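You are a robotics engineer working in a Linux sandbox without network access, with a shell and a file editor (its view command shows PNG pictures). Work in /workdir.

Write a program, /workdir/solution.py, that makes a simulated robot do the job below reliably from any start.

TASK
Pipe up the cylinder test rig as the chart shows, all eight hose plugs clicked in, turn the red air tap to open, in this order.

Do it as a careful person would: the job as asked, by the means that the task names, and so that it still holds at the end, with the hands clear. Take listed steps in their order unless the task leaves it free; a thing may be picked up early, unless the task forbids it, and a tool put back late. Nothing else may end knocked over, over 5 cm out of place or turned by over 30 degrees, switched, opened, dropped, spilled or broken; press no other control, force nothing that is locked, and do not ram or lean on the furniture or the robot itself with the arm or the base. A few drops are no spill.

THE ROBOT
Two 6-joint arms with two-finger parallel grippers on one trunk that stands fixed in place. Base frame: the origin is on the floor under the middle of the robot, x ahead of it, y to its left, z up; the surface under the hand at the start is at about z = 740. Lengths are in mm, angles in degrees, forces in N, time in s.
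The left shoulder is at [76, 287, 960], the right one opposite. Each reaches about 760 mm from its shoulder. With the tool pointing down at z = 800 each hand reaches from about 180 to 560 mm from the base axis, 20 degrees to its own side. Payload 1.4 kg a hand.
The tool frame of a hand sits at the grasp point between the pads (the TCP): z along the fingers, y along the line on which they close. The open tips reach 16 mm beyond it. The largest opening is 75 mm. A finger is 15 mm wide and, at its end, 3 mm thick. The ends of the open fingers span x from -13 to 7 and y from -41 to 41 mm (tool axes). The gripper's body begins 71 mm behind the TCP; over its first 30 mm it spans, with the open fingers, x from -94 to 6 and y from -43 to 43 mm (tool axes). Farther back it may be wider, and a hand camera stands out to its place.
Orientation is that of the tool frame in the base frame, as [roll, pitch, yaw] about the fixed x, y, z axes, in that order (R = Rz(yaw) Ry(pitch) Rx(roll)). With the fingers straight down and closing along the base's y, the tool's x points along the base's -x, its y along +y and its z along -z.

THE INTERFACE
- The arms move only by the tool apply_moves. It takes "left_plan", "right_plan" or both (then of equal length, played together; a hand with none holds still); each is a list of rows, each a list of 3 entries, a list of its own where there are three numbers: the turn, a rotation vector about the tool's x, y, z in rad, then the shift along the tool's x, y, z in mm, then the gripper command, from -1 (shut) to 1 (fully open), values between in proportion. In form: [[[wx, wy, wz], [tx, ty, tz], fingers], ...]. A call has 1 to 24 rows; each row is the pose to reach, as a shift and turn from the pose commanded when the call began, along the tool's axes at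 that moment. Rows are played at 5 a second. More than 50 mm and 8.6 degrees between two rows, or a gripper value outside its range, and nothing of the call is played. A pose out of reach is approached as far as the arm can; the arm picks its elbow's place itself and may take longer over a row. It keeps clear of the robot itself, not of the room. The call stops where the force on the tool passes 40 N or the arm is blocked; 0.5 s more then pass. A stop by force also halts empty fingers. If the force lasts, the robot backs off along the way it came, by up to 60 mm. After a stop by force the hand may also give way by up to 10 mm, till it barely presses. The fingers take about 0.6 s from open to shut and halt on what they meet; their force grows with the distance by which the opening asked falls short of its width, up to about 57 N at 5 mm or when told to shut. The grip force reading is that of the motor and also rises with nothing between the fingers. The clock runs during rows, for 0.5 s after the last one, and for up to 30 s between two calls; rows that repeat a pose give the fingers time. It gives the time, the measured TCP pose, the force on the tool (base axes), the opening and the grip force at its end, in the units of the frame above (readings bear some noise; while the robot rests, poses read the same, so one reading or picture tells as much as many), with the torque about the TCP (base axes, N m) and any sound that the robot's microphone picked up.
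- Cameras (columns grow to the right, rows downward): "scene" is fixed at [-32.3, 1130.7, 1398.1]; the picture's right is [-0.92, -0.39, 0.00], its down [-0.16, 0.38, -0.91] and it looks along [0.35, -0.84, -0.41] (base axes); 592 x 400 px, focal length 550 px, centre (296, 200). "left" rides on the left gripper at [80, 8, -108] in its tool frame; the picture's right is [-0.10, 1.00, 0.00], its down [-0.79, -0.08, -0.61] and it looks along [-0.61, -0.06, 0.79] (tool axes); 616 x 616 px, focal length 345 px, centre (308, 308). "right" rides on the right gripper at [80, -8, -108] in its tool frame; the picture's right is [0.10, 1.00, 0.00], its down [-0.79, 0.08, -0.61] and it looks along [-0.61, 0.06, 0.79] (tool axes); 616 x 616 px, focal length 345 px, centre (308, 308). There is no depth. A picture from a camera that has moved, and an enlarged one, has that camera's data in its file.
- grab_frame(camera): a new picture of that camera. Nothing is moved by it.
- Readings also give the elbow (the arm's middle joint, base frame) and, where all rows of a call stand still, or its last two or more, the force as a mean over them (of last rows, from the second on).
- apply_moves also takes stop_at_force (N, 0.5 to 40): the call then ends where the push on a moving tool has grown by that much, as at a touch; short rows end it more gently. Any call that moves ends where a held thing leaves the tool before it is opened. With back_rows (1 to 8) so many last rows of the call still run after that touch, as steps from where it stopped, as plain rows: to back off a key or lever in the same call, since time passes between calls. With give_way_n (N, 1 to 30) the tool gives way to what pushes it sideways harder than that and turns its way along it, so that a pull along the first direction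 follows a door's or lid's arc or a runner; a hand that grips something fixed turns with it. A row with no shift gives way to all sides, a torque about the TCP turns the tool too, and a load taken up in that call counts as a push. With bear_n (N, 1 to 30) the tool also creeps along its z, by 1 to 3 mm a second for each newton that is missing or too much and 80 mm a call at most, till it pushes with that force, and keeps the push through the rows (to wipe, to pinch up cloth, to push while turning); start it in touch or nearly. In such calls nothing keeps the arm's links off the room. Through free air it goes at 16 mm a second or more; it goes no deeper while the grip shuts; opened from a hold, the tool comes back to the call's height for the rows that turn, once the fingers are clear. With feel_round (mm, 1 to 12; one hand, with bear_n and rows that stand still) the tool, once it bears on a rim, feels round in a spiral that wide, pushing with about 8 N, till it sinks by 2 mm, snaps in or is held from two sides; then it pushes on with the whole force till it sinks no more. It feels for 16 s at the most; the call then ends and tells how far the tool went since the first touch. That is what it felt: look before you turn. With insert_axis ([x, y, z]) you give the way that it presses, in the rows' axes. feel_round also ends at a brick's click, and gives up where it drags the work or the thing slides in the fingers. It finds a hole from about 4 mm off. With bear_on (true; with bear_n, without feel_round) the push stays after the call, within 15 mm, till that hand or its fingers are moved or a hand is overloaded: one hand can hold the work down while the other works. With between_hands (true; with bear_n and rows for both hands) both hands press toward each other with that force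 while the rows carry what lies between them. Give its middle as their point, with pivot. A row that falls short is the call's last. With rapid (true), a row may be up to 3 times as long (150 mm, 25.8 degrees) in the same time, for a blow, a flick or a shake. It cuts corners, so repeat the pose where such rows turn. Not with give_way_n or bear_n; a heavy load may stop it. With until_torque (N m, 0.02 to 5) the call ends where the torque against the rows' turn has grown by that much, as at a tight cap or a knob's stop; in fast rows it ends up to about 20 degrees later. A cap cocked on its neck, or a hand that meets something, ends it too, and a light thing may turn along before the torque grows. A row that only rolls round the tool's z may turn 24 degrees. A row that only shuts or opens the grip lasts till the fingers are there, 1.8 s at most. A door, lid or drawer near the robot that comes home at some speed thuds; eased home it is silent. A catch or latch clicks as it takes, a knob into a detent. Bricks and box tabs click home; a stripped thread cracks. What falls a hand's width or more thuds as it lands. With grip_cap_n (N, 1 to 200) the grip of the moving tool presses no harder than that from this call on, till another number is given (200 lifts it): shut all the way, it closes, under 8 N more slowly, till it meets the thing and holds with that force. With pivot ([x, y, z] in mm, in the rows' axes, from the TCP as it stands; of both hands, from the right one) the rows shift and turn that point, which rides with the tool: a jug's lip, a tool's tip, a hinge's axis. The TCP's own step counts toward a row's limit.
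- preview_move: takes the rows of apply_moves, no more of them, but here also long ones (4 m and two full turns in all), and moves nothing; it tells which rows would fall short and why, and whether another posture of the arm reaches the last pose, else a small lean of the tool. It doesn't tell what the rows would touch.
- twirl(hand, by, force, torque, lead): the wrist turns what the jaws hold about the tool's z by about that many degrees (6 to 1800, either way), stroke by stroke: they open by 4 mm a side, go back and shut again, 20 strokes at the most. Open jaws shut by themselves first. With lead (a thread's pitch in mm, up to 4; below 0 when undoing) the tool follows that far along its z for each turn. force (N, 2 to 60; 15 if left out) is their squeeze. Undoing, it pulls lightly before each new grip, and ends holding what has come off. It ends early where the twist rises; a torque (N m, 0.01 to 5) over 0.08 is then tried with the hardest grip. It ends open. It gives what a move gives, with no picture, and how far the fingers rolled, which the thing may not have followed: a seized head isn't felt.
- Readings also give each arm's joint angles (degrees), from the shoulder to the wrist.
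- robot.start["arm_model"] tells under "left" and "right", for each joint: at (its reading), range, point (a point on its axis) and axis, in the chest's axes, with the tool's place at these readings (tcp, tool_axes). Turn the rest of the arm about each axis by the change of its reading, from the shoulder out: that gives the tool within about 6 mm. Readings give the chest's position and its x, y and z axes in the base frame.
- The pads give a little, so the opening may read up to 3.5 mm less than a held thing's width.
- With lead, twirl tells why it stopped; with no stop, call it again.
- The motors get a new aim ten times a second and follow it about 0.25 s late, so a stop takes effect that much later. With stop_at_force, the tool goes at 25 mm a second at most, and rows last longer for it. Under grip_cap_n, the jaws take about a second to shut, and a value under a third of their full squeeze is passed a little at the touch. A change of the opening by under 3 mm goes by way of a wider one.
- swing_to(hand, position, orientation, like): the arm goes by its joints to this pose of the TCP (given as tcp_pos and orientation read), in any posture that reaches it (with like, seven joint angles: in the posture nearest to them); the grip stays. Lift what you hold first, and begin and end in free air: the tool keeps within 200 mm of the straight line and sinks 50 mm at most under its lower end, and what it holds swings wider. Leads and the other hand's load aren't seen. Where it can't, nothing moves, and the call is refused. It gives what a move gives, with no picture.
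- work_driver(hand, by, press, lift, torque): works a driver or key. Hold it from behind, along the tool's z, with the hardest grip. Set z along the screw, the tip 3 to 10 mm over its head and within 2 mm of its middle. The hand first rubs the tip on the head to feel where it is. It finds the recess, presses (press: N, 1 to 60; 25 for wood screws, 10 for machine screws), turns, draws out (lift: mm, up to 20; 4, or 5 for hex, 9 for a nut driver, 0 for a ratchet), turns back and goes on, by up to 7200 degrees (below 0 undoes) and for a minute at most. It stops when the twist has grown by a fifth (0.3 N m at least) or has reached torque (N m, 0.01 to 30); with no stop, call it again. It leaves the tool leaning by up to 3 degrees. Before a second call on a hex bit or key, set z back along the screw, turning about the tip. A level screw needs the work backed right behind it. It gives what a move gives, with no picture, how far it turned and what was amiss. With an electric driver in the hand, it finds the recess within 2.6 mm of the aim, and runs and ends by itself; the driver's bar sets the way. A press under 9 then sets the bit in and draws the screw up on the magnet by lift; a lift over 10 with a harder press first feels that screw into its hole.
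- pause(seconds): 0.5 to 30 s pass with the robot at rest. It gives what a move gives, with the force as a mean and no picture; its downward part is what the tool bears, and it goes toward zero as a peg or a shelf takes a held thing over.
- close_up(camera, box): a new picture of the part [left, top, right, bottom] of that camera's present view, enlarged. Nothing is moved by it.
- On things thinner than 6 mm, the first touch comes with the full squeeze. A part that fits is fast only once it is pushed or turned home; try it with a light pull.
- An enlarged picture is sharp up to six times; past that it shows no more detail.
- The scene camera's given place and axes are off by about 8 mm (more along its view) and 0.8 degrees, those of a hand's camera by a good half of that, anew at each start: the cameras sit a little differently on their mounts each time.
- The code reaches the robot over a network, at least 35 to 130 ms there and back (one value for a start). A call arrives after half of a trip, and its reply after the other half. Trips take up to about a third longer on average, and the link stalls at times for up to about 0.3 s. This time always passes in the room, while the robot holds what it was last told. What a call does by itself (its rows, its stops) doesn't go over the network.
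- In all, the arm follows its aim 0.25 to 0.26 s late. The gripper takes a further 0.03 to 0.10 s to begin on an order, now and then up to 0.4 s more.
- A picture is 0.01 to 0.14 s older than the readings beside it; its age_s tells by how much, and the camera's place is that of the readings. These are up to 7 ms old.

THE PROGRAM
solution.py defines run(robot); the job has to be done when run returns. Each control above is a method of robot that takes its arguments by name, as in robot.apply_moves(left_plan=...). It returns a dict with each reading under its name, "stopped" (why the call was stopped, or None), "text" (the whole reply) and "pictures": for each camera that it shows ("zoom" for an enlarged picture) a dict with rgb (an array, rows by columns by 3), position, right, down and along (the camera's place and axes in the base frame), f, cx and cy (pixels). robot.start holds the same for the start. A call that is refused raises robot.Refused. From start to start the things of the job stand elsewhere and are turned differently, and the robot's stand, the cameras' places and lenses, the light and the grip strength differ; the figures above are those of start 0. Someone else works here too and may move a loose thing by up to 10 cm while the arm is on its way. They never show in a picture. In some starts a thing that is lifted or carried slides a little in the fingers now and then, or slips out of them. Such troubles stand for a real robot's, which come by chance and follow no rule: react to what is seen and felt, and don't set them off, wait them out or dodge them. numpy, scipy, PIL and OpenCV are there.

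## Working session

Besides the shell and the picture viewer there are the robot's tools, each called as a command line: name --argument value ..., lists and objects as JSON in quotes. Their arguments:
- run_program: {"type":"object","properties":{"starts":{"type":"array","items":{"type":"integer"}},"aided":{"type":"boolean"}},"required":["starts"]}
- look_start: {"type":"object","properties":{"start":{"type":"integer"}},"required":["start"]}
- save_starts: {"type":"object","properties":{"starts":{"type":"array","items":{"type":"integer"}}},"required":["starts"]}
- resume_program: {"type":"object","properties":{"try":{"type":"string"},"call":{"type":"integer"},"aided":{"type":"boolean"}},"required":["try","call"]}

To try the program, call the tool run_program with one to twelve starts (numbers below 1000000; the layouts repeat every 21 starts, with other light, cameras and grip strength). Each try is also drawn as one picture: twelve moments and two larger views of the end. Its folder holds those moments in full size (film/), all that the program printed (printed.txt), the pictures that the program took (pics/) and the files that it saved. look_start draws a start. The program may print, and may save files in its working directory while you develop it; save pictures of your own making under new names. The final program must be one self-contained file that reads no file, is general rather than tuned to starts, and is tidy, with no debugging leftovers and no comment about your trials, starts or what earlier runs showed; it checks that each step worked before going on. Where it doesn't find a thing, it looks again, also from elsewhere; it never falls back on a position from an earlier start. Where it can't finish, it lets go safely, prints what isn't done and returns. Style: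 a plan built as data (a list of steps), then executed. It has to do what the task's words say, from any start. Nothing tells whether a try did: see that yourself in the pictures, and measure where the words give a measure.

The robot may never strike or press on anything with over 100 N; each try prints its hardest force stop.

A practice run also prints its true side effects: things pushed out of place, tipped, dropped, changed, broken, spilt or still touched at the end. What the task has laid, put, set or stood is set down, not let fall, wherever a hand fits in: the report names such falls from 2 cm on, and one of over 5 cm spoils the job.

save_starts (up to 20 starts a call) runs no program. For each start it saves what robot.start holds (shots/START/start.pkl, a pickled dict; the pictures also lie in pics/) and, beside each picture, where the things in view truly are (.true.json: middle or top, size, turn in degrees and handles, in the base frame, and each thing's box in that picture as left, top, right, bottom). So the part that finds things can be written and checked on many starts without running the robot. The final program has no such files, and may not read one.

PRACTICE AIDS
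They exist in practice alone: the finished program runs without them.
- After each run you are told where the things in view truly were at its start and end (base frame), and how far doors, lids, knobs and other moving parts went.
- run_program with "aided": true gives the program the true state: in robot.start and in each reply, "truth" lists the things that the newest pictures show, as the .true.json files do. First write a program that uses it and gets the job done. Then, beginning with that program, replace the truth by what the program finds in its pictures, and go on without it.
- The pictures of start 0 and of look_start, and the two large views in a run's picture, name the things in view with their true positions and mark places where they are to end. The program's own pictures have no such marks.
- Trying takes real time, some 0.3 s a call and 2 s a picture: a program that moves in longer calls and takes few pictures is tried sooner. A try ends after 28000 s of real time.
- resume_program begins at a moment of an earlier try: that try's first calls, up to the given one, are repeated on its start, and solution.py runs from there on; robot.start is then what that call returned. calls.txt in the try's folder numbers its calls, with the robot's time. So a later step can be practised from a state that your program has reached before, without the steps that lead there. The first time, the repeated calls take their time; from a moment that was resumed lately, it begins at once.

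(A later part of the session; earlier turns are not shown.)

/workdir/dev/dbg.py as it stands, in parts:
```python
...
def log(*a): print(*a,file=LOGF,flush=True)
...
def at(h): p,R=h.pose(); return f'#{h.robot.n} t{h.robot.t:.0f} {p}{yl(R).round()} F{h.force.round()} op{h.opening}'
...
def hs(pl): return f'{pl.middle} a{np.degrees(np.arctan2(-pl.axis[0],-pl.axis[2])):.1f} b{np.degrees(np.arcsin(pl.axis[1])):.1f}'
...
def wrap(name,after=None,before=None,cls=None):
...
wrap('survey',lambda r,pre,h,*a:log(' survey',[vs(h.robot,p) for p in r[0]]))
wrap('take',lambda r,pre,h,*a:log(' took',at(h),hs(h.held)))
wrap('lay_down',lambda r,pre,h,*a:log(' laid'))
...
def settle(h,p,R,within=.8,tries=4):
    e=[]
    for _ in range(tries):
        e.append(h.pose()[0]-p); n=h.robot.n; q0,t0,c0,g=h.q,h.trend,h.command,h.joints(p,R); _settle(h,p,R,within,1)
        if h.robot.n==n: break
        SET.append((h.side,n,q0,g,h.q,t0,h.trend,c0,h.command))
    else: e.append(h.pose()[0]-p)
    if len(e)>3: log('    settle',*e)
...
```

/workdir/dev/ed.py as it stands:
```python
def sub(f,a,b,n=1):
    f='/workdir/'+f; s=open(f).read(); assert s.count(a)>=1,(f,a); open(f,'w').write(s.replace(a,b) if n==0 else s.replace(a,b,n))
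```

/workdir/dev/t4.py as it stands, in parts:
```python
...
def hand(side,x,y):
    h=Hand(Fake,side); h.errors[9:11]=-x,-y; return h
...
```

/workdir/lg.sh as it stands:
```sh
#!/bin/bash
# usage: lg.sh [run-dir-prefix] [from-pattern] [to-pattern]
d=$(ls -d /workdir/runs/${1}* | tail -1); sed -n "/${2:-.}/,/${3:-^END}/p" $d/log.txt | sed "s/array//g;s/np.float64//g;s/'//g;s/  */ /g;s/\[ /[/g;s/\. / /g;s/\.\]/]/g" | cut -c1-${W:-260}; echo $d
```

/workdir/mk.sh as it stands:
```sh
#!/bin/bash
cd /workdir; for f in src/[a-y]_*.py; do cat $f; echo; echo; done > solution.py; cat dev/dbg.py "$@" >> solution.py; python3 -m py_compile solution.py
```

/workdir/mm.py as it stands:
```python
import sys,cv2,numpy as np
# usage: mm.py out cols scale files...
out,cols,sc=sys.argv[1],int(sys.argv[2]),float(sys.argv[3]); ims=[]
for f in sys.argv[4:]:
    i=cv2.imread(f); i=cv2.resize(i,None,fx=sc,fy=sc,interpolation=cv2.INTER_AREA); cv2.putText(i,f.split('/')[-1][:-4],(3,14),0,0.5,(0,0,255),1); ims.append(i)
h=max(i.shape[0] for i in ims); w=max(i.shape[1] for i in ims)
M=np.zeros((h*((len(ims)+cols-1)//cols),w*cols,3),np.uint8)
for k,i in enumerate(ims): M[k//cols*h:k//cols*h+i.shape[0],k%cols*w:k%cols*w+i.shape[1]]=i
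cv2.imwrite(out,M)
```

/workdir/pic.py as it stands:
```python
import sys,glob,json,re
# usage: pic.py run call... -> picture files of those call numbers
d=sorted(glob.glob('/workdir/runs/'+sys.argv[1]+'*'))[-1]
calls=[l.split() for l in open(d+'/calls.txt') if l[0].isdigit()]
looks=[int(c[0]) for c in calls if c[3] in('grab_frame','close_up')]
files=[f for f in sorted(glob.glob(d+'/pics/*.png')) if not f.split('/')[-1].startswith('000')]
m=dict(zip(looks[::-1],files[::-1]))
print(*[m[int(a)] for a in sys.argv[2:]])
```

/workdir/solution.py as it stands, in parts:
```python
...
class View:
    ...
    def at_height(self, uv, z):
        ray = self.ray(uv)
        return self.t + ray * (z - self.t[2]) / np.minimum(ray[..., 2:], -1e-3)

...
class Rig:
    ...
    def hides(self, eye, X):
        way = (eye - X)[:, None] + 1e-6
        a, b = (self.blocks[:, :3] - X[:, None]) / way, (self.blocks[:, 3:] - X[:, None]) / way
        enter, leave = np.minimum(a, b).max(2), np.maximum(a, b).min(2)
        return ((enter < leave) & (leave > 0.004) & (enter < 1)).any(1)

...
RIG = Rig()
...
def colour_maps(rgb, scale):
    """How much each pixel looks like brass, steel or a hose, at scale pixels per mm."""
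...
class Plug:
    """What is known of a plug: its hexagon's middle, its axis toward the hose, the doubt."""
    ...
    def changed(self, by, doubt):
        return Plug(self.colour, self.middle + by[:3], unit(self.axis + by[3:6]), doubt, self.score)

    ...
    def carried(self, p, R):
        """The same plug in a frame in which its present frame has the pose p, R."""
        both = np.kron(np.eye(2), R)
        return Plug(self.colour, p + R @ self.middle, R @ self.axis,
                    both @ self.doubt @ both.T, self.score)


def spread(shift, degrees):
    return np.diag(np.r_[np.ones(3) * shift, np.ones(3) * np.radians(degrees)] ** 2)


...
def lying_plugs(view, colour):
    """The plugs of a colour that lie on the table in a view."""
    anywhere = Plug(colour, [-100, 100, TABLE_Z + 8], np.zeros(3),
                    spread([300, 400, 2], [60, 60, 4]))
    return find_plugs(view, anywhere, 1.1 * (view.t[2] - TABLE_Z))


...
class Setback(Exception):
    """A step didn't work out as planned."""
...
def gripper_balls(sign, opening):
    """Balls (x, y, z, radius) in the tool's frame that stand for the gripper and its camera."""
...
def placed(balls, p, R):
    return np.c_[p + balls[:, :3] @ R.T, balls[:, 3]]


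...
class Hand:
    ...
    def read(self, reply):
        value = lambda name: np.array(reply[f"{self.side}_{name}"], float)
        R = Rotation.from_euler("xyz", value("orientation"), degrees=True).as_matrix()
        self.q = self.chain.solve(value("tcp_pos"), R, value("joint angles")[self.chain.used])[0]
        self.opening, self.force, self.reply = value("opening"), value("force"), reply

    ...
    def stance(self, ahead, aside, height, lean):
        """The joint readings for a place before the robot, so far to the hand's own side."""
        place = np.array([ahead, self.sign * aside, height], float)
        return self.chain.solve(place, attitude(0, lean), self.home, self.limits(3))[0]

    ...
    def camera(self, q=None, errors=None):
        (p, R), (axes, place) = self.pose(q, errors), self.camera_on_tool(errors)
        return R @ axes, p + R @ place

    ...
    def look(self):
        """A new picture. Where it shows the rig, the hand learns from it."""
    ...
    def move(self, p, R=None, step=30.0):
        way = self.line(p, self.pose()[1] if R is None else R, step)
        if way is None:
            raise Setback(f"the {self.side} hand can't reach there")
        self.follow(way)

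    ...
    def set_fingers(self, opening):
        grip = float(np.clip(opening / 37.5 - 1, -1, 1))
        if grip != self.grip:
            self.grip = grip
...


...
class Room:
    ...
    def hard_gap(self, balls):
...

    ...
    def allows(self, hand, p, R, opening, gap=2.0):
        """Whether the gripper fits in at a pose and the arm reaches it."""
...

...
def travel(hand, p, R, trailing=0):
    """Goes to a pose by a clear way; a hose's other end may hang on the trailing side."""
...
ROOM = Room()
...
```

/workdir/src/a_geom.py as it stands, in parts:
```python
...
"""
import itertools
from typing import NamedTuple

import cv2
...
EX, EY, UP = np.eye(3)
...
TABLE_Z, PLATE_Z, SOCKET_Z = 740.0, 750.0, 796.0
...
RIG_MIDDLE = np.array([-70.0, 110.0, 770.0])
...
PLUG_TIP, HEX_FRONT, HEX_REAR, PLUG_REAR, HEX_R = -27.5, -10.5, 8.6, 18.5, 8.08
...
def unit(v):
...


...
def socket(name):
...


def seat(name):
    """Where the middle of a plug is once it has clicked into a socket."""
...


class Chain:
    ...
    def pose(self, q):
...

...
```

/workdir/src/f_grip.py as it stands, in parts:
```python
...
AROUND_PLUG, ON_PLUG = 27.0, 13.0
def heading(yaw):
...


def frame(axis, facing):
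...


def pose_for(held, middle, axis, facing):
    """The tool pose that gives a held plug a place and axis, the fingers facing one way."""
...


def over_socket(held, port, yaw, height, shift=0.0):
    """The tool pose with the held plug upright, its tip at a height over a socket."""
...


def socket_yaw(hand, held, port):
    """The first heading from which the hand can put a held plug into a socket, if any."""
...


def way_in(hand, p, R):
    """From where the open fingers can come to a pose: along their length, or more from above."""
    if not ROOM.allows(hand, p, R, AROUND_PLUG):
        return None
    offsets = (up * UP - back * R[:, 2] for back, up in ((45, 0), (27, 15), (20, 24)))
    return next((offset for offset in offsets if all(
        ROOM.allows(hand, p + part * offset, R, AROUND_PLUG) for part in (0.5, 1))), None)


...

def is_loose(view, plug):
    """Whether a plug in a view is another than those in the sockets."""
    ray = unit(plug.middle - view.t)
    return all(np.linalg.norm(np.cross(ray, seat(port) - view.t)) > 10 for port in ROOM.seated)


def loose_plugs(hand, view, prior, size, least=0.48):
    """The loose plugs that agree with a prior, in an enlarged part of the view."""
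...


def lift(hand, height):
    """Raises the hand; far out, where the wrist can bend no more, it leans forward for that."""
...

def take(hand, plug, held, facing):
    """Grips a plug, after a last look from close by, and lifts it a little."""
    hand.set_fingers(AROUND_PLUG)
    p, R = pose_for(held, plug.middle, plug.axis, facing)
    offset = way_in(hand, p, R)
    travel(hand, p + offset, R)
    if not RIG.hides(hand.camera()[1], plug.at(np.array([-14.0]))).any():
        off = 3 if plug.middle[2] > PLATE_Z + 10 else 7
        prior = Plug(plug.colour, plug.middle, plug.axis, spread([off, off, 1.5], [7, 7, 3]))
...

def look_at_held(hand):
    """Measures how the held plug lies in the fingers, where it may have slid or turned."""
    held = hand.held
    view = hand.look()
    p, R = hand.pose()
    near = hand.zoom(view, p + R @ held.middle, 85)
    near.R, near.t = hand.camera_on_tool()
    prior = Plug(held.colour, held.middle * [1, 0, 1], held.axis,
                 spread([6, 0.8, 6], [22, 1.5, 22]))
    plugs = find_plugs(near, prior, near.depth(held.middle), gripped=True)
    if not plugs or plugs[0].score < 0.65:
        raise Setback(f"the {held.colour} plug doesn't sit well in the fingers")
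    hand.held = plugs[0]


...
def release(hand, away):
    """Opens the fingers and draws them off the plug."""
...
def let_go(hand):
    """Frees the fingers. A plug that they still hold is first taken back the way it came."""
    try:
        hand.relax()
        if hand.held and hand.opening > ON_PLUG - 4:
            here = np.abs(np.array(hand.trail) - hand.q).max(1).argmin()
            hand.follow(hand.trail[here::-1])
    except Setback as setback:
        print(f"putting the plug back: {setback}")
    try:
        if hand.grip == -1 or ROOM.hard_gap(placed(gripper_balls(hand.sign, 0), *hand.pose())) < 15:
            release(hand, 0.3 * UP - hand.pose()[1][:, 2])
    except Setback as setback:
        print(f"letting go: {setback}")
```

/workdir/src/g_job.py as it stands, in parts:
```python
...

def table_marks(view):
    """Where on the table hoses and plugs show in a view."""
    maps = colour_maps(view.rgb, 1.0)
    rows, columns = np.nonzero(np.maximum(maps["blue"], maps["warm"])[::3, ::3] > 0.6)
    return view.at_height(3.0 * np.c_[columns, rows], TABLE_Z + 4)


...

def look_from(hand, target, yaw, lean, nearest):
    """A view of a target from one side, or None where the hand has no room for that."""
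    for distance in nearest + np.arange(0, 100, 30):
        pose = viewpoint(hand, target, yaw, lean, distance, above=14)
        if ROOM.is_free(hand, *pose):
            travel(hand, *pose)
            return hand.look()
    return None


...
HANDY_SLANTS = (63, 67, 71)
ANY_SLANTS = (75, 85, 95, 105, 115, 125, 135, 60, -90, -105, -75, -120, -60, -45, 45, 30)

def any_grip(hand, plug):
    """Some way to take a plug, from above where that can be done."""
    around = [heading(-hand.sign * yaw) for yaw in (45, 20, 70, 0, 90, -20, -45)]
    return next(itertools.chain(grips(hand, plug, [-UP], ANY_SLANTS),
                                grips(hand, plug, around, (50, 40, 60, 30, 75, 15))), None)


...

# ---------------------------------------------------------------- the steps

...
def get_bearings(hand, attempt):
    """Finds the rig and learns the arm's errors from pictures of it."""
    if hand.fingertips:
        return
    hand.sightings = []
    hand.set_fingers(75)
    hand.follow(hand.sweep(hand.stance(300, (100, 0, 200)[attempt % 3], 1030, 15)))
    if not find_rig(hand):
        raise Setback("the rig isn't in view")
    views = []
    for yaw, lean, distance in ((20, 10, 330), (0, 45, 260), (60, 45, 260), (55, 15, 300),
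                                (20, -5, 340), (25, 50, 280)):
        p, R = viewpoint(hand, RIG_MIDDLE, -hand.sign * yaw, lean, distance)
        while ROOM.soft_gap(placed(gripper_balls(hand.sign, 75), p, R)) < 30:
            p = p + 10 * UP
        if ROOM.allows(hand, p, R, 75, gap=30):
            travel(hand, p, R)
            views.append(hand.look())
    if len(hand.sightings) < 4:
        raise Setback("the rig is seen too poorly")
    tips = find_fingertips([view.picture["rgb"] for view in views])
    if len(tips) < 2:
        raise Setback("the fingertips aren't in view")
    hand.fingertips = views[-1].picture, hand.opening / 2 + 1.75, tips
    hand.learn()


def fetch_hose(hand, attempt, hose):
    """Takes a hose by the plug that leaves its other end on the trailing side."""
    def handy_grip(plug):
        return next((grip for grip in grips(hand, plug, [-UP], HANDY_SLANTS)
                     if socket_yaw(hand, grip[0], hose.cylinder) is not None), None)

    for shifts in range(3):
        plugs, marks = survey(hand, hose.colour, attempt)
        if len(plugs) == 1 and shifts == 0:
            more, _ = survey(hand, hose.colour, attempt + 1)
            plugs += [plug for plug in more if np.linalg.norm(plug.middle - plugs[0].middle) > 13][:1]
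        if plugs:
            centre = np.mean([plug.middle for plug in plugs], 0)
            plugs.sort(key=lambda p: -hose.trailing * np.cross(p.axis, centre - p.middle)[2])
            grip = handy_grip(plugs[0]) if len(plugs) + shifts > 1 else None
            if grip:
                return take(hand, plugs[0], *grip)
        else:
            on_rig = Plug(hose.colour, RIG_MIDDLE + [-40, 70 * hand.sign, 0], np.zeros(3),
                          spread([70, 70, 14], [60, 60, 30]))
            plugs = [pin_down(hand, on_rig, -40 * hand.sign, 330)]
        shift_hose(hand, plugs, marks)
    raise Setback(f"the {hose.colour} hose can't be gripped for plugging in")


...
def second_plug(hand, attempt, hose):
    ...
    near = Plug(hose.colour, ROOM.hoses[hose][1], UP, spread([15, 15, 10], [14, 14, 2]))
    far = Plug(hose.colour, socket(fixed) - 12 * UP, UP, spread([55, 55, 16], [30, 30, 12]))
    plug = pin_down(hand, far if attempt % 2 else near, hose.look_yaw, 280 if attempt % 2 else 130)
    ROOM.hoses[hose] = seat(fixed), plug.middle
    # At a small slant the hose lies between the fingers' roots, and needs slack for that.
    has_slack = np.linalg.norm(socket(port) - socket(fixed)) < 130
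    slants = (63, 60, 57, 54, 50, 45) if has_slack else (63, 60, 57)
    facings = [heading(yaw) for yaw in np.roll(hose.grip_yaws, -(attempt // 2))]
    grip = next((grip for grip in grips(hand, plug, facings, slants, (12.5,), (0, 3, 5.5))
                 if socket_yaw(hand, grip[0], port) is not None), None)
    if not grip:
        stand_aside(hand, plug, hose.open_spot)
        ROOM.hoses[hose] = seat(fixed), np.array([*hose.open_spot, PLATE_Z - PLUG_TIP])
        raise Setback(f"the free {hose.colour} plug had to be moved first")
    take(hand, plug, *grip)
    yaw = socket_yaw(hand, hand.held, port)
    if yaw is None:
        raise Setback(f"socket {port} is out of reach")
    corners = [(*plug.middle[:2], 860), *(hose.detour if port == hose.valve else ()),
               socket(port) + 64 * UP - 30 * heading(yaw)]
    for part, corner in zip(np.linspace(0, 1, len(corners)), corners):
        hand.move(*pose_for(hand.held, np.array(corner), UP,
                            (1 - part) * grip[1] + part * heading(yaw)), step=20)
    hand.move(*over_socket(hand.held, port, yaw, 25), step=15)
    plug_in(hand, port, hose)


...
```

View /tmp/m.png

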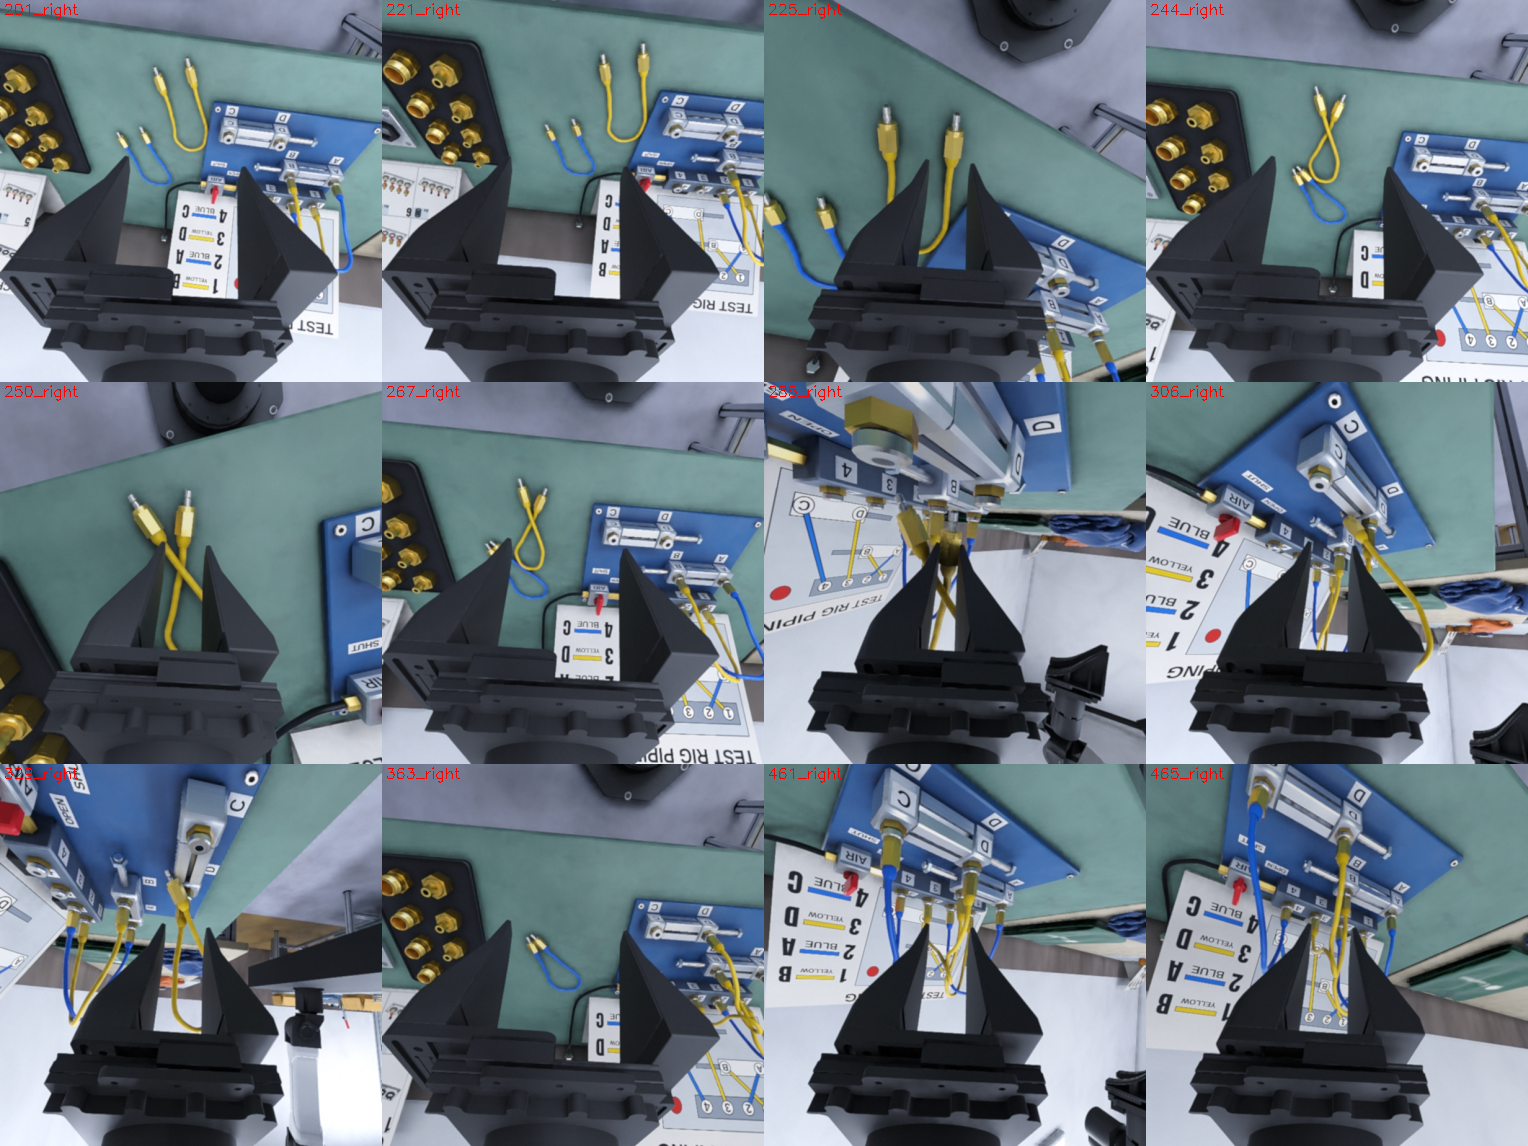

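```bash
cd /workdir && for r in 022_start4 022_start7 022_start6; do W=175 ./lg.sh $r | grep -E 'STEP|took|loose|PRINT|press|settle' | sed -E 's/F\[[^]]*\]//' | awk '/STEP/{p=($0~/into [124B]/)} p' | cut -c1-150; done | head -90
```

```text
STEP blue hose into 2 left #42 t61
 loose #45 agree 238 [[-114.5 216.9 771.8] az-161 t13 s0.76 d[-0.5 -0.1 -0.2] Ty21t13]
 loose #48 agree 206 [[-115 217.2 772.8] az-156 t12 s0.63 d[-1 0.2 0.8] Ty21t13]
 loose #52 agree 16 [[-114.1 218.4 772.5] az-162 t13 s0.88 d[-0.1 1.4 0.5] Ty21t13]
PRINT blue hose into 2: the blue plug has moved to where the hand doesnt fit
 loose #56 agree 251 [[-113.7 216.5 772.1] az-149 t14 s0.67 d[0.3 -0.5 0.1] Ty21t13]
 loose #59 agree 207 [[-114.7 217.2 772.3] az-160 t13 s0.65 d[-0.7 0.2 0.3] Ty21t13]
 loose #63 agree 40 [[-113.9 218.8 772.3] az-161 t13 s0.88 d[0.1 1.8 0.3] Ty21t13]
 took #68 t97 [-117.9 230.2 808.8][-80 62 13]  op12.9 [-2.7 -0 11.7] a63.0 b0.0
 press 2 True [-1 0.1 4.2] (-0,-0,-4.6|4) (-1,-1,-9.4|6) (-2,-1,-11.8|10) (-3,-1,-14.5|14) (-3,-0,-19.2|13) (-1,-1,-13.1|0) (1,-0,-11.4|-3) (-1,-1,-12
STEP yellow hose into B left #86 t121
 loose #95 agree 97 [[-108.9 379.4 750.5] az-21 t89 s0.86 d[-1.9 0.4 2.5] Ty69t90]
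 took #102 t148 [-102.1 377.4 789.2][-21 -26 -0]  op12.9 [-2 0 9.7] a62.8 b0.0
 press B True [0.3 -0.1 3.3] (-1,0,-4.5|4) (-2,-0,-9.0|7) (-1,-1,-11.4|11) (-2,-1,-12.8|13) (-1,-0,-17.3|14) (-1,1,-12.8|2) (1,2,-11.5|-5) (-1,1,-13.2
STEP yellow hose into 1 left #122 t174
 loose #125 agree 199 [[-106.8 186 773.9] az148 t13 s0.61 d[-1.8 2 0.9] Ty129t12]
 loose #128 agree 200 [[-106.6 183.2 772.4] az150 t12 s0.75 d[-1.6 -0.8 -0.6] Ty129t12]
 took #134 t194 [-117.6 179.1 810.4][38 62 -11]  op12.9 [-1.7 0 12.1] a57.1 b0.0
 settle [-1 0.6 -1.3] [-1.5 0.8 -1.3] [-1.8 -0.2 -1.3] [-1.3 -0.1 -1.1] [0.7 0.2 0.2]
 press 1 True [0.9 0.3 4.2] (-0,-0,-4.5|6) (-0,2,-6.1|8) (-1,2,-9.9|9) (-1,3,-12.0|13) (-2,2,-14.3|16) (-3,1,-18.7|17) (-0,-0,-12.8|2) (1,-1,-11.1|-5)
STEP blue hose into 4 right #271 t387
 loose #274 agree 151 [[-100.3 -10.8 772 ] az-23 t10 s0.70 d[-0.3 0.2 -1 ] Ty161t10]
 loose #277 agree 157 [[-99.9 -10.6 771.9] az-20 t9 s0.74 d[0.1 0.4 -1.1] Ty161t10]
 loose #280 agree 26 [[-100.8 -11.6 772.4] az-36 t10 s0.75 d[-0.8 -0.6 -0.6] Ty161t10]
PRINT blue hose into 4: the blue plug has moved to where the hand doesnt fit
 loose #284 agree 133 [[-101 -11.2 772.8] az-34 t9 s0.71 d[-1 -0.2 -0.2] Ty161t10, [-23 26.7 776.9] az-161 t58 s0.52 d[77 37.7 3.9] Ty161t10]
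 loose #287 agree 159 [[-99.4 -11 771.9] az-31 t10 s0.76 d[0.6 -0 -1.1] Ty161t10]
 loose #290 agree 25 [[-100.5 -11.2 772.7] az-33 t10 s0.77 d[-0.5 -0.2 -0.3] Ty161t10]
 took #294 t416 [-106 -21.1 809.3][52 62 10]  op14.4 [-2.4 0 12.2] a63.0 b-0.0
 press 4 True [-0.9 0.2 3.7] (-0,-1,-3.8|4) (0,-2,-8.1|7) (-1,-1,-9.7|12) (-1,-2,-11.2|14) (-2,-2,-15.5|15) (-0,0,-11.8|1) (0,0,-11.1|-6) (0,-1,-12.4|
STEP blue hose into 2 left #47 t66
 loose #50 agree 222 [[-111.8 199.9 771.9] az-157 t11 s0.67 d[-0.8 -1.1 -1.1] Ty31t11]
 loose #53 agree 148 [[-112.4 200.9 772.9] az-158 t11 s0.66 d[-1.4 -0.1 -0.1] Ty31t11]
 loose #57 agree 38 [[-111.4 201.7 772.5] az-160 t11 s0.82 d[-0.4 0.7 -0.5] Ty31t11]
 took #62 t86 [-114.2 212.5 809.8][-80 62 11]  op14.5 [-2.7 -0 12.2] a63.1 b0.0
 press 2 True [0.4 0.1 4.4] (0,1,-4.5|4) (-1,1,-8.1|6) (-1,2,-10.3|11) (-1,3,-16.2|12) (1,1,-12.8|0) (1,0,-11.5|-6) (1,1,-12.9|2)
STEP yellow hose into B left #80 t111
 loose #89 agree 41 [[-38.6 289.7 750.7] az52 t89 s0.88 d[-0.6 1.7 2.7] Ty141t90]
 took #95 t138 [-33.5 295.4 790 ][52 -26 -0]  op13.0 [-2.2 0 10.3] a62.8 b-0.0
 settle [0.8 -0.4 -1.6] [1 0 -1.4] [-0.8 2.4 0.1] [0.4 -1.1 -1 ] [-0.1 -0.2 0.2]
 press B True [-0.2 -0.1 4.2] (-1,2,-6.3|4) (-2,2,-8.3|6) (-2,2,-9.9|9) (-2,2,-11.3|14) (-3,1,-15.8|15) (-2,0,-12.1|2) (0,0,-11.2|-6) (-1,1,-12.6|2)
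STEP yellow hose into 1 left #118 t168
 loose #121 agree 184 [[-102.9 186.7 772.8] az144 t9 s0.68 d[-0.9 1.7 -0.2] Ty126t9]
 loose #124 agree 180 [[-102.9 184.5 772.4] az144 t9 s0.76 d[-0.9 -0.5 -0.6] Ty126t9]
 loose #127 agree 20 [[-104.1 185 773 ] az137 t8 s0.71 d[-2.1 -0 0 ] Ty126t9]
 took #133 t189 [-115.5 178.4 814.9][38 61 -7]  op12.8 [2.6 0 15.4] a60.0 b0.0
 press 1 True [0.1 0.7 3.4] (-0,2,-5.1|6) (-1,2,-9.3|7) (-0,4,-11.2|11) (-2,3,-16.8|12) (-1,-1,-13.1|1) (0,-1,-12.1|-3) (-0,1,-13.2|1)
STEP blue hose into 4 right #265 t380
 loose #268 agree 147 [[-101.4 -7.8 772 ] az-30 t10 s0.77 d[-0.4 1.2 -1 ] Ty163t10]
 loose #271 agree 146 [[-101.7 -8.9 772.3] az-28 t10 s0.80 d[-0.7 0.1 -0.7] Ty163t10]
 loose #274 agree 36 [[-102.1 -7.9 772.5] az-28 t10 s0.85 d[-1.1 1.1 -0.5] Ty163t10]
 took #282 t401 [-109.8 -17.9 810.3][52 62 10]  op14.5 [-2.8 -0 12.6] a63.1 b-0.0
 press 4 True [-0 -0.2 3.8] (-0,-1,-3.9|5) (0,-2,-7.9|6) (-0,-1,-9.9|10) (-1,-1,-12.7|11) (-0,-2,-16.0|15) (1,-1,-11.7|1) (0,0,-10.5|-6) (-0,0,-12.0|2
STEP blue hose into 2 left #46 t72
 loose #49 agree 247 [[-117.2 202.6 773 ] az-152 t11 s0.69 d[-1.2 -0.4 0 ] Ty29t11]
 loose #52 agree 163 [[-117.7 202.8 772.9] az-158 t12 s0.70 d[-1.7 -0.2 -0.1] Ty29t11]
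 loose #55 agree 23 [[-117 202.4 773 ] az-158 t11 s0.84 d[-1 -0.6 -0 ] Ty29t11]
 took #60 t92 [-121.6 214.7 809.5][-80 61 11]  op14.3 [-2 0 13.5] a63.0 b0.0
 settle [0.2 1.4 -0 ] [-0.3 0.7 -1.3] [-0.9 -0.8 -1.2] [-0.3 0.6 -1.3] [0.2 -0.7 0 ]
 press 2 True [0.2 -0.7 4.1] (-1,0,-4.9|6) (-1,-1,-8.9|8) (-2,-1,-10.7|10) (-0,-0,-11.3|0) (1,1,-12.1|2) (1,0,-9.6|-5) (0,1,-11.6|3)
STEP yellow hose into B left #81 t121
 loose #90 agree 28 [[-226.4 396.6 750.9] az-19 t89 s0.85 d[-2.4 0.6 2.9] Ty71t90]
 took #95 t146 [-218.5 395.1 792.3][-19 -26 0]  op13.0 [-2.5 -0 12.3] a62.9 b-0.0
 settle [1.8 -1 -0.2] [-0.5 -0.9 -1.7] [-2.7 2.2 -1.1] [0.2 0 0.6]
 press B True [0.2 0.1 4.7] (0,1,-4.3|3) (-1,0,-9.4|7) (-2,-1,-10.9|10) (-1,0,-12.4|13) (-2,0,-17.0|14) (1,1,-12.6|0) (1,1,-11.0|-6) (1,1,-12.5|-0)
STEP yellow hose into 1 left #117 t175
 loose #120 agree 198 [[-107.5 188.9 773.6] az144 t11 s0.73 d[-2.5 1.9 0.6] Ty129t10]
 loose #123 agree 194 [[-106.6 186.6 773 ] az147 t10 s0.76 d[-1.6 -0.4 0 ] Ty129t10]
 took #129 t195 [-119.2 181.1 812.5][38 63 -9]  op12.8 [1.6 -0 14.3] a59.9 b-0.0
 settle [-1.4 -0.4 -0.8] [-1.5 -0.1 -4.5] [-1.9 -0.2 -3.3] [0.4 -0.3 -0.5]
 press 1 False [0.5 -0.3 3.5] (2,0,-1.2|6) (-2,-1,2.5|-3)
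 press 1 False [0.6 -1.7 3.4] (2,-2,-1.8|6) (-1,-3,4.5|-4)
 press 1 True [-1.5 2.6 3.2] (-1,1,-4.5|4) (-1,2,-9.4|8) (-2,3,-11.2|10) (-2,3,-13.0|12) (-4,2,-17.6|15) (-1,1,-12.9|-1) (0,1,-11.5|-4) (-1,2,-13.1|1)
STEP blue hose into 4 right #373 t566
 loose #376 agree 132 [[-100.4 -12.1 772.8] az-26 t8 s0.73 d[-0.4 0.9 -0.2] Ty161t8]
 loose #379 agree 137 [[-100.5 -12.9 772.1] az-18 t8 s0.72 d[-0.5 0.1 -0.9] Ty161t8]
 loose #382 agree 34 [[-101.2 -11.4 772.3] az-27 t8 s0.74 d[-1.2 1.6 -0.7] Ty161t8]
 took #386 t584 [-104.4 -21.6 811.7][60 63 8]  op13.0 [-1.1 0 12.1] a63.1 b-0.0
 settle [-0.7 -0.1 1.4] [-1.3 -0.5 -2.6] [-1 0.2 -0.3] [0.3 -0 1.4] [1.3 0.7 1.7]
 press 4 True [1.5 0.8 5.7] (1,-0,-6.9|4) (0,-0,-10.2|9) (1,-1,-12.2|11) (-0,0,-17.9|13) (0,2,-11.3|-1) (1,1,-9.4|-3) (1,2,-11.6|1)
```

```bash
cd /workdir && W=250 ./lg.sh 022_start6 'STEP yellow hose into 1' 'STEP make' | grep -E 'held|press|took'; for r in 022_start4 022_start7 022_start6; do ./lg.sh $r | grep -E '^ held ' | sed -E 's/F\[[^]]*\]//' | awk -F'|' '{print $2}' | grep -oE 's0\.[0-9]+ d\[[^]]*\]' | tr '\n' ' '; echo; done;  python3 mm.py /tmp/m.png 3 0.8 $(python3 pic.py 022_start6 135 136 146) && echo ok
```

```text
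 took #129 t195 [-119.2 181.1 812.5][38 63 -9] F[-1 0 -2] op12.8 [1.6 -0 14.3] a59.9 b-0.0
 heldfit [[0.9 -0.1 16.2] a60.9 b-0.5 s0.86 [0.98, 0.76], [-18.1 0.5 3.5] a105.5 b-1.8 s0.47 [0.79, 0.35]]
 held #136 t206 [-2.9 234.5 858.4][-65 60 0] F[-5 1 0] op12.8 [0.9 -0.1 16.2] a60.9 b-0.5 | [2.8 222.2 845 ] az-97 t1 s0.86 d[-0.2 -0.8 0 ] Ty27t1
 press 1 False [0.5 -0.3 3.5] (2,0,-1.2|6) (-2,-1,2.5|-3)
 heldfit [[0.7 -0.1 16.5] a60.6 b-0.5 s0.84 [0.99, 0.73]]
 held #146 t218 [-3.1 238.4 866.3][-65 61 0] F[-1 -0 -3] op12.8 [0.7 -0.1 16.5] a60.6 b-0.5 | [2.9 225.6 853.1] az179 t1 s0.84 d[0.9 1.6 1.1] Ty27t1
 press 1 False [0.6 -1.7 3.4] (2,-2,-1.8|6) (-1,-3,4.5|-4)
 heldfit [[0.6 -0.2 16.8] a60.6 b-0.5 s0.83 [0.99, 0.7]]
 held #154 t226 [-3.6 238.6 862.6][-65 61 -0] F[-1 0 -1] op12.8 [0.6 -0.2 16.8] a60.6 b-0.5 | [2.4 225.5 849.4] az-175 t0 s0.83 d[0.4 1.5 0.4] Ty26t0
 press 1 True [-1.5 2.6 3.2] (-1,1,-4.5|4) (-1,2,-9.4|8) (-2,3,-11.2|10) (-2,3,-13.0|12) (-4,2,-17.6|15) (-1,1,-12.9|-1) (0,1,-11.5|-4) (-1,2,-13.1|1)
s0.85 d[-1.3 0.2 -0.4] s0.84 d[1.2 1.2 -0.3] s0.77 d[-0.9 0.1 -0.3] s0.84 d[0.1 -1 0.6] s0.70 d[-0.3 0.1 -0.6] s0.77 d[0.3 0.5 0.6] s0.86 d[-1 -0.1 -0.3] s0.86 d[-0.4 0.6 1.1] 
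s0.88 d[0.1 0.4 -0.3] s0.81 d[1.5 1 0.5] s0.68 d[-0 1.4 -0 ] s0.82 d[-0.8 -1 0.1] s0.69 d[-0.1 -0.5 0.3] s0.81 d[-1.1 1.8 0.9] s0.83 d[-0.4 -0.2 0.1] s0.88 d[-0.9 0.7 1.1] 
s0.87 d[-0.7 0.1 0.5] s0.84 d[1.2 0.8 0.2] s0.79 d[0 -1.1 0.1] s0.86 d[-0.2 -0.8 0 ] s0.84 d[0.9 1.6 1.1] s0.83 d[0.4 1.5 0.4] s0.75 d[-1.1 0.3 -0.9] s0.78 d[-0.3 1.2 1.3] s0.78 d[-0.5 -0.4 -0.7] s0.84 d[0.5 1.6 1.6] 
ok
```

View /tmp/m.png

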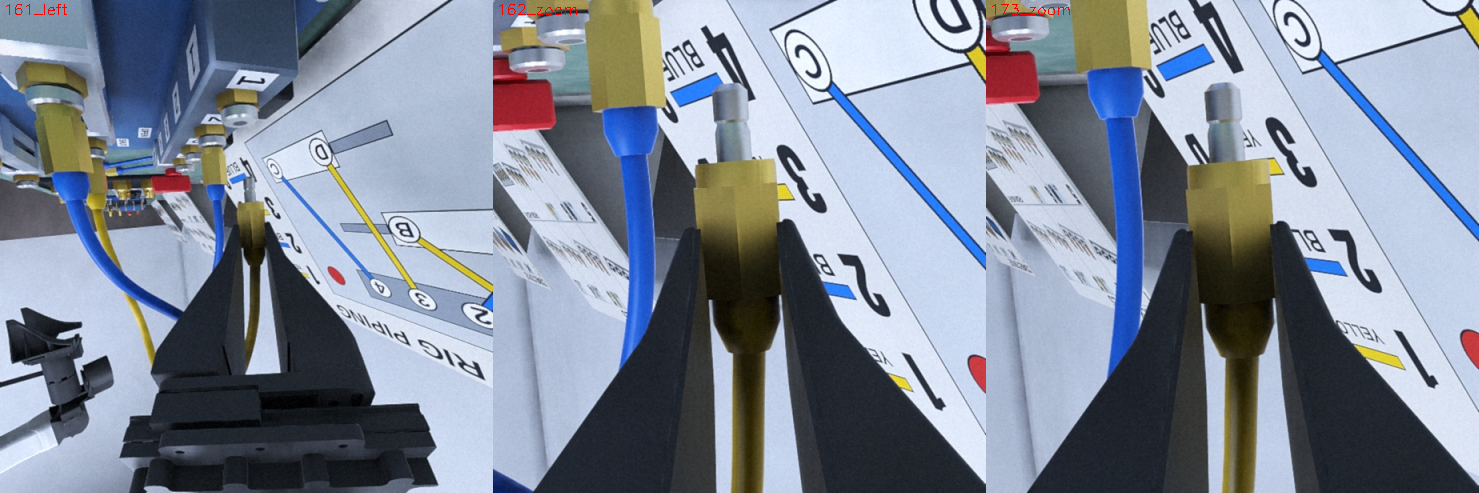

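```bash
cd /workdir && python3 - <<'EOF'
exec(open('/workdir/dev/ed.py').read())
s=open('src/f_grip.py').read()
a=s.index('def way_in('); b=s.index('def is_loose(')
s=s[:a]+'''class Grip(NamedTuple):
    """A way to take a plug."""
    held: Plug              # how the plug would lie in the fingers
    facing: np.ndarray      # the side of the plug toward which the fingers point
    p: np.ndarray           # the tool's place and axes at the grip
    R: np.ndarray
    way_in: np.ndarray      # from there to where the open fingers begin their approach


def fitting_grip(hand, plug, held, facing, gap=2.0):
    """That grip on a plug, if the fingers get there along their length or more from above."""
    p, R = pose_for(held, plug.middle, plug.axis, facing)
    if ROOM.allows(hand, p, R, AROUND_PLUG, gap):
        for back, up in ((45, 0), (27, 15), (20, 24)):
            way_in = up * UP - back * R[:, 2]
            if all(ROOM.allows(hand, p + part * way_in, R, AROUND_PLUG, gap) for part in (0.5, 1)):
                return Grip(held, facing, p, R, way_in)
    return None


def grips(hand, plug, facings, slants, depths=(11.5, 13, 14.5), rises=(0,), port=None):
    """The ways to take a plug; with a port, only those in which it can be plugged in there.

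    The slant is the angle from the fingers' direction to the plug's tip, the depth how far
    out along the fingers its axis lies, the rise how far behind its middle it is gripped.
    """
    facings = [facing for facing in facings if abs(facing @ plug.axis) < 0.8]
    for slant, rise, facing, depth in itertools.product(np.radians(slants), rises, facings, depths):
        axis = -np.array([np.sin(slant), 0, np.cos(slant)])
        held = Plug(plug.colour, [-2, 0, depth] - rise * axis, axis, spread([1.5, 0.4, 1.5], 2))
        grip = fitting_grip(hand, plug, held, facing)
        if grip and (port is None or socket_yaw(hand, held, port) is not None):
            yield grip


'''+s[b:]
a=s.index('def take('); b=s.index('def look_at_held(')
s=s[:a]+'''def last_look(hand, plug):
    """Where a plug right before the fingers is now."""
    if RIG.hides(hand.camera()[1], plug.at(np.array([-14.0]))).any():
        return plug
    off = 3 if plug.middle[2] > PLATE_Z + 10 else 7
    prior = Plug(plug.colour, plug.middle, plug.axis, spread([off, off, 1.5], [7, 7, 3]))
    plugs = loose_plugs(hand, hand.look(), prior, 110)
    if not plugs:
        raise Setback(f"the {plug.colour} plug is no longer where it was seen")
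    return min(plugs, key=lambda other: np.linalg.norm(other.middle - plug.middle))


def take(hand, plug, choices):
    """Grips a plug in the first way that choices gives for it and lifts it, if there is one."""
    planned = next(choices(plug), None)
    if not planned:
        return False
    hand.set_fingers(AROUND_PLUG)
    travel(hand, planned.p + planned.way_in, planned.R)
    plug = last_look(hand, plug)
    grip = fitting_grip(hand, plug, planned.held, planned.facing, gap=-1)
    if not grip:
        grip = next(choices(plug), None)
        if not grip:
            raise Setback(f"the {plug.colour} plug has moved to where the hand doesn't fit")
        travel(hand, grip.p + grip.way_in, grip.R)
    hand.move(grip.p + grip.way_in / 2, grip.R, step=15)
    hand.settle(grip.p + grip.way_in / 2, grip.R, within=2)
    hand.move(grip.p, grip.R, step=7)
    hand.settle(grip.p, grip.R, within=1.2, tries=2)
    p, R = hand.pose()
    hand.set_fingers(0)
    if abs(hand.opening - ON_PLUG) > 2.5:
        raise Setback(f"the fingers shut to {hand.opening:.0f} mm instead of on a plug")
    found = plug.carried(-R.T @ p, R.T)
    hand.held = Plug(plug.colour, found.middle * [1, 0, 1], unit(found.axis * [1, 0, 1]),
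                     grip.held.doubt)
    hand.trail = [hand.q]
    lift(hand, 30)
    return True


def carry_upright(hand, places, yaw=None):
    """Carries the held plug upright through places, turning the hand to a heading on the way."""
    facing = hand.pose()[1] @ frame(hand.held.axis, UP)[:, 1]
    final = facing if yaw is None else heading(yaw)
    for part, place in zip(np.linspace(0, 1, len(places)), places):
        hand.move(*pose_for(hand.held, np.array(place), UP, (1 - part) * facing + part * final),
                  step=20)


'''+s[b:]
open('src/f_grip.py','w').write(s)
sub('src/f_grip.py','''        if hand.grip == -1 or ROOM.hard_gap(placed(gripper_balls(hand.sign, 0), *hand.pose())) < 15:
''','''        gap = ROOM.hard_gap(placed(gripper_balls(hand.sign, 0), *hand.pose()))
        if hand.grip == -1 or hand.sightings and gap < 15:
''')

s=open('src/g_job.py').read()
a=s.index('def table_marks('); b=s.index('def look_from(')
s=s[:a]+'''def table_marks(view, colour):
    """Where on the table the hoses of another colour than this show in a view."""
    other = colour_maps(view.rgb, 1.0)["yellow" if colour == "blue" else "blue"]
    rows, columns = np.nonzero(other[::3, ::3] > 0.6)
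    return view.at_height(3.0 * np.c_[columns, rows], TABLE_Z + 4)


def survey(hand, colour, attempt):
    """The plugs of a hose on the hand's side of the table, and where other hoses lie there."""
    plugs, marks = [], []
    middle = hand.sign * (RIG_MIDDLE[1] - hand.errors[10]) + 270 + (0, -70, 50)[attempt % 3]
    for lean in (-5, 22):
        travel(hand, *hand.pose(hand.stance(300, middle, 1000, lean)))
        hand.set_fingers(75)
        view = hand.look()
        plugs += [plug for plug in lying_plugs(view, colour) if is_loose(view, plug)]
        marks.append(table_marks(view, colour))
    kept, marks = [], np.vstack(marks)
    for plug in sorted(plugs, key=lambda plug: -plug.score):
        x, y, _ = plug.middle - RIG_MIDDLE
        if (plug.score > 0.52 and abs(x + 20) < 200 and 0 < hand.sign * y < 430
                and ROOM.hard_gap(np.r_[plug.middle, 0][None]) > 3
                and all(np.linalg.norm(plug.middle - other.middle) > 13 for other in kept)):
            kept.append(plug)
            marks = marks[np.linalg.norm(marks - plug.middle, axis=1) > 25]
    return kept[:2], marks


'''+s[b:]
a=s.index('def any_grip('); b=s.index('# ---------------------------------------------------------------- the steps')
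s=s[:a]+'''def any_grips(hand, plug):
    """Ways to take a plug only to move it, first those from above."""
    around = [heading(-hand.sign * yaw) for yaw in (45, 20, 70, 0, 90, -20, -45)]
    yield from grips(hand, plug, [-UP], ANY_SLANTS)
    yield from grips(hand, plug, around, (50, 40, 60, 30, 75, 15))


def other_side(plug, plugs):
    """Whether a hose's other plug lies to the left (1) or right (-1) of this, as it faces it."""
    return np.sign(sum(np.cross(plug.axis, other.middle - plug.middle)[2] for other in plugs))


def lay_down(hand, marks, side):
    """Lays the held hose on a free spot of the table where it can be gripped for plugging in."""
    held, (p, _) = hand.held, hand.pose()
    spots = [Plug(held.colour, [x, RIG_MIDDLE[1] + hand.sign * y, TABLE_Z + HEX_R], heading(yaw),
                  spread(3, 5))
             for x in range(-230, -110, 20) for y in range(215, 340, 20) for yaw in (0, -15, 15)]

    def cost(spot):
        across = 54 * side * np.cross(UP, spot.axis)
        parts = (spot.middle, spot.middle + across, spot.at(90.0) + across / 2)
        room = [cdist([part], marks).min(initial=50) for part in parts]
        return np.linalg.norm(spot.middle - p) + 60 * abs(spot.axis[1]) - np.dot(room, (5, 3, 2))

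    for spot in sorted(spots, key=cost):
        down, R = pose_for(held, spot.middle, spot.axis, -UP)
        above = down + 90 * UP + 20 * spot.axis
        if (ROOM.allows(hand, down, R, AROUND_PLUG, gap=-3)
                and ROOM.allows(hand, above, R, AROUND_PLUG)
                and all(any(grips(hand, spot.changed(np.r_[x, 0, 0, 0, 0, 0], spot.doubt),
                                  [-UP], HANDY_SLANTS[:1])) for x in (-12, 12))):
            travel(hand, above, R)
            hand.move(down + 8 * UP, R, step=15)
            hand.move(down, R, step=4)
            return release(hand, -R[:, 2])
    raise Setback("there is no free spot for the hose")


def shift_hose(hand, plugs, marks):
    """Moves a hose to a free spot of the table, lifted so that its legs don't cross."""
    for plug in plugs:
        if take(hand, plug, partial(any_grips, hand)):
            lift(hand, 110 if plug.middle[2] > PLATE_Z + 4 else 60)
            return lay_down(hand, marks, other_side(plug, plugs))
    raise Setback(f"the {plugs[0].colour} hose lies out of reach")


def stand_aside(hand, plug, spot):
    """Stands the free end of a hose on an open spot of the rig's plate."""
    if not take(hand, plug, partial(any_grips, hand)):
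        raise Setback(f"the free {plug.colour} plug can't be gripped")
    carry_upright(hand, ((*plug.middle[:2], 850), (*spot, 850), (*spot, PLATE_Z - PLUG_TIP + 3)))
    release(hand, 0.3 * UP - hand.pose()[1][:, 2])


'''+s[b:]
a=s.index('    def handy_grip(plug):'); b=s.index('    for shifts in range(3):')
s=s[:a]+'''    choices = partial(grips, hand, facings=[-UP], slants=HANDY_SLANTS, port=hose.cylinder)
'''+s[b:]
open('src/g_job.py','w').write(s)
sub('src/g_job.py','''            centre = np.mean([plug.middle for plug in plugs], 0)
            plugs.sort(key=lambda p: -hose.trailing * np.cross(p.axis, centre - p.middle)[2])
            grip = handy_grip(plugs[0]) if len(plugs) + shifts > 1 else None
            if grip:
                return take(hand, plugs[0], *grip)
''','''            plugs = sorted(plugs, key=lambda plug: -hose.trailing * other_side(plug, plugs))
            if len(plugs) + shifts > 1 and take(hand, plugs[0], choices):
                return
''')
s=open('src/g_job.py').read()
a=s.index('    grip = next((grip for grip in grips(hand, plug, facings, slants'); b=s.index('    hand.move(*over_socket(hand.held, port, yaw, 25), step=15)')
s=s[:a]+'''    if not take(hand, plug, partial(grips, hand, facings=facings, slants=slants, depths=(12.5,),
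                                    rises=(0, 3, 5.5), port=port)):
        stand_aside(hand, plug, hose.open_spot)
        ROOM.hoses[hose] = seat(fixed), np.array([*hose.open_spot, PLATE_Z - PLUG_TIP])
        raise Setback(f"the free {hose.colour} plug had to be moved first")
    yaw = socket_yaw(hand, hand.held, port)
    if yaw is None:
        raise Setback(f"socket {port} is out of reach")
    carry_upright(hand, [(*plug.middle[:2], 860), *(hose.detour if port == hose.valve else ()),
                         socket(port) + 64 * UP - 30 * heading(yaw)], yaw)
'''+s[b:]
open('src/g_job.py','w').write(s)
sub('src/g_job.py','(100, 0, 200)[attempt % 3]','(50, -30, 150)[attempt % 3]')
sub('src/a_geom.py','import itertools\n','import itertools\nfrom functools import partial\n')
sub('dev/dbg.py',"wrap('take',lambda r,pre,h,*a:log(' took',at(h),hs(h.held)))","wrap('take',lambda r,pre,h,*a:log(' took',at(h),hs(h.held)) if r else log(' no grip'))")
EOF
./mk.sh dev/none.py; python3 -m pyflakes solution.py 2>/dev/null | head; sed -n '/^def fetch_hose/,/^def first_plug/p' src/g_job.py
```

```text
def fetch_hose(hand, attempt, hose):
    """Takes a hose by the plug that leaves its other end on the trailing side."""
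    choices = partial(grips, hand, facings=[-UP], slants=HANDY_SLANTS, port=hose.cylinder)
    for shifts in range(3):
        plugs, marks = survey(hand, hose.colour, attempt)
        if len(plugs) == 1 and shifts == 0:
            more, _ = survey(hand, hose.colour, attempt + 1)
            plugs += [plug for plug in more if np.linalg.norm(plug.middle - plugs[0].middle) > 13][:1]
        if plugs:
            plugs = sorted(plugs, key=lambda plug: -hose.trailing * other_side(plug, plugs))
            if len(plugs) + shifts > 1 and take(hand, plugs[0], choices):
                return
        else:
            on_rig = Plug(hose.colour, RIG_MIDDLE + [-40, 70 * hand.sign, 0], np.zeros(3),
                          spread([70, 70, 14], [60, 60, 30]))
            plugs = [pin_down(hand, on_rig, -40 * hand.sign, 330)]
        shift_hose(hand, plugs, marks)
    raise Setback(f"the {hose.colour} hose can't be gripped for plugging in")


def first_plug(hand, attempt, hose):
```

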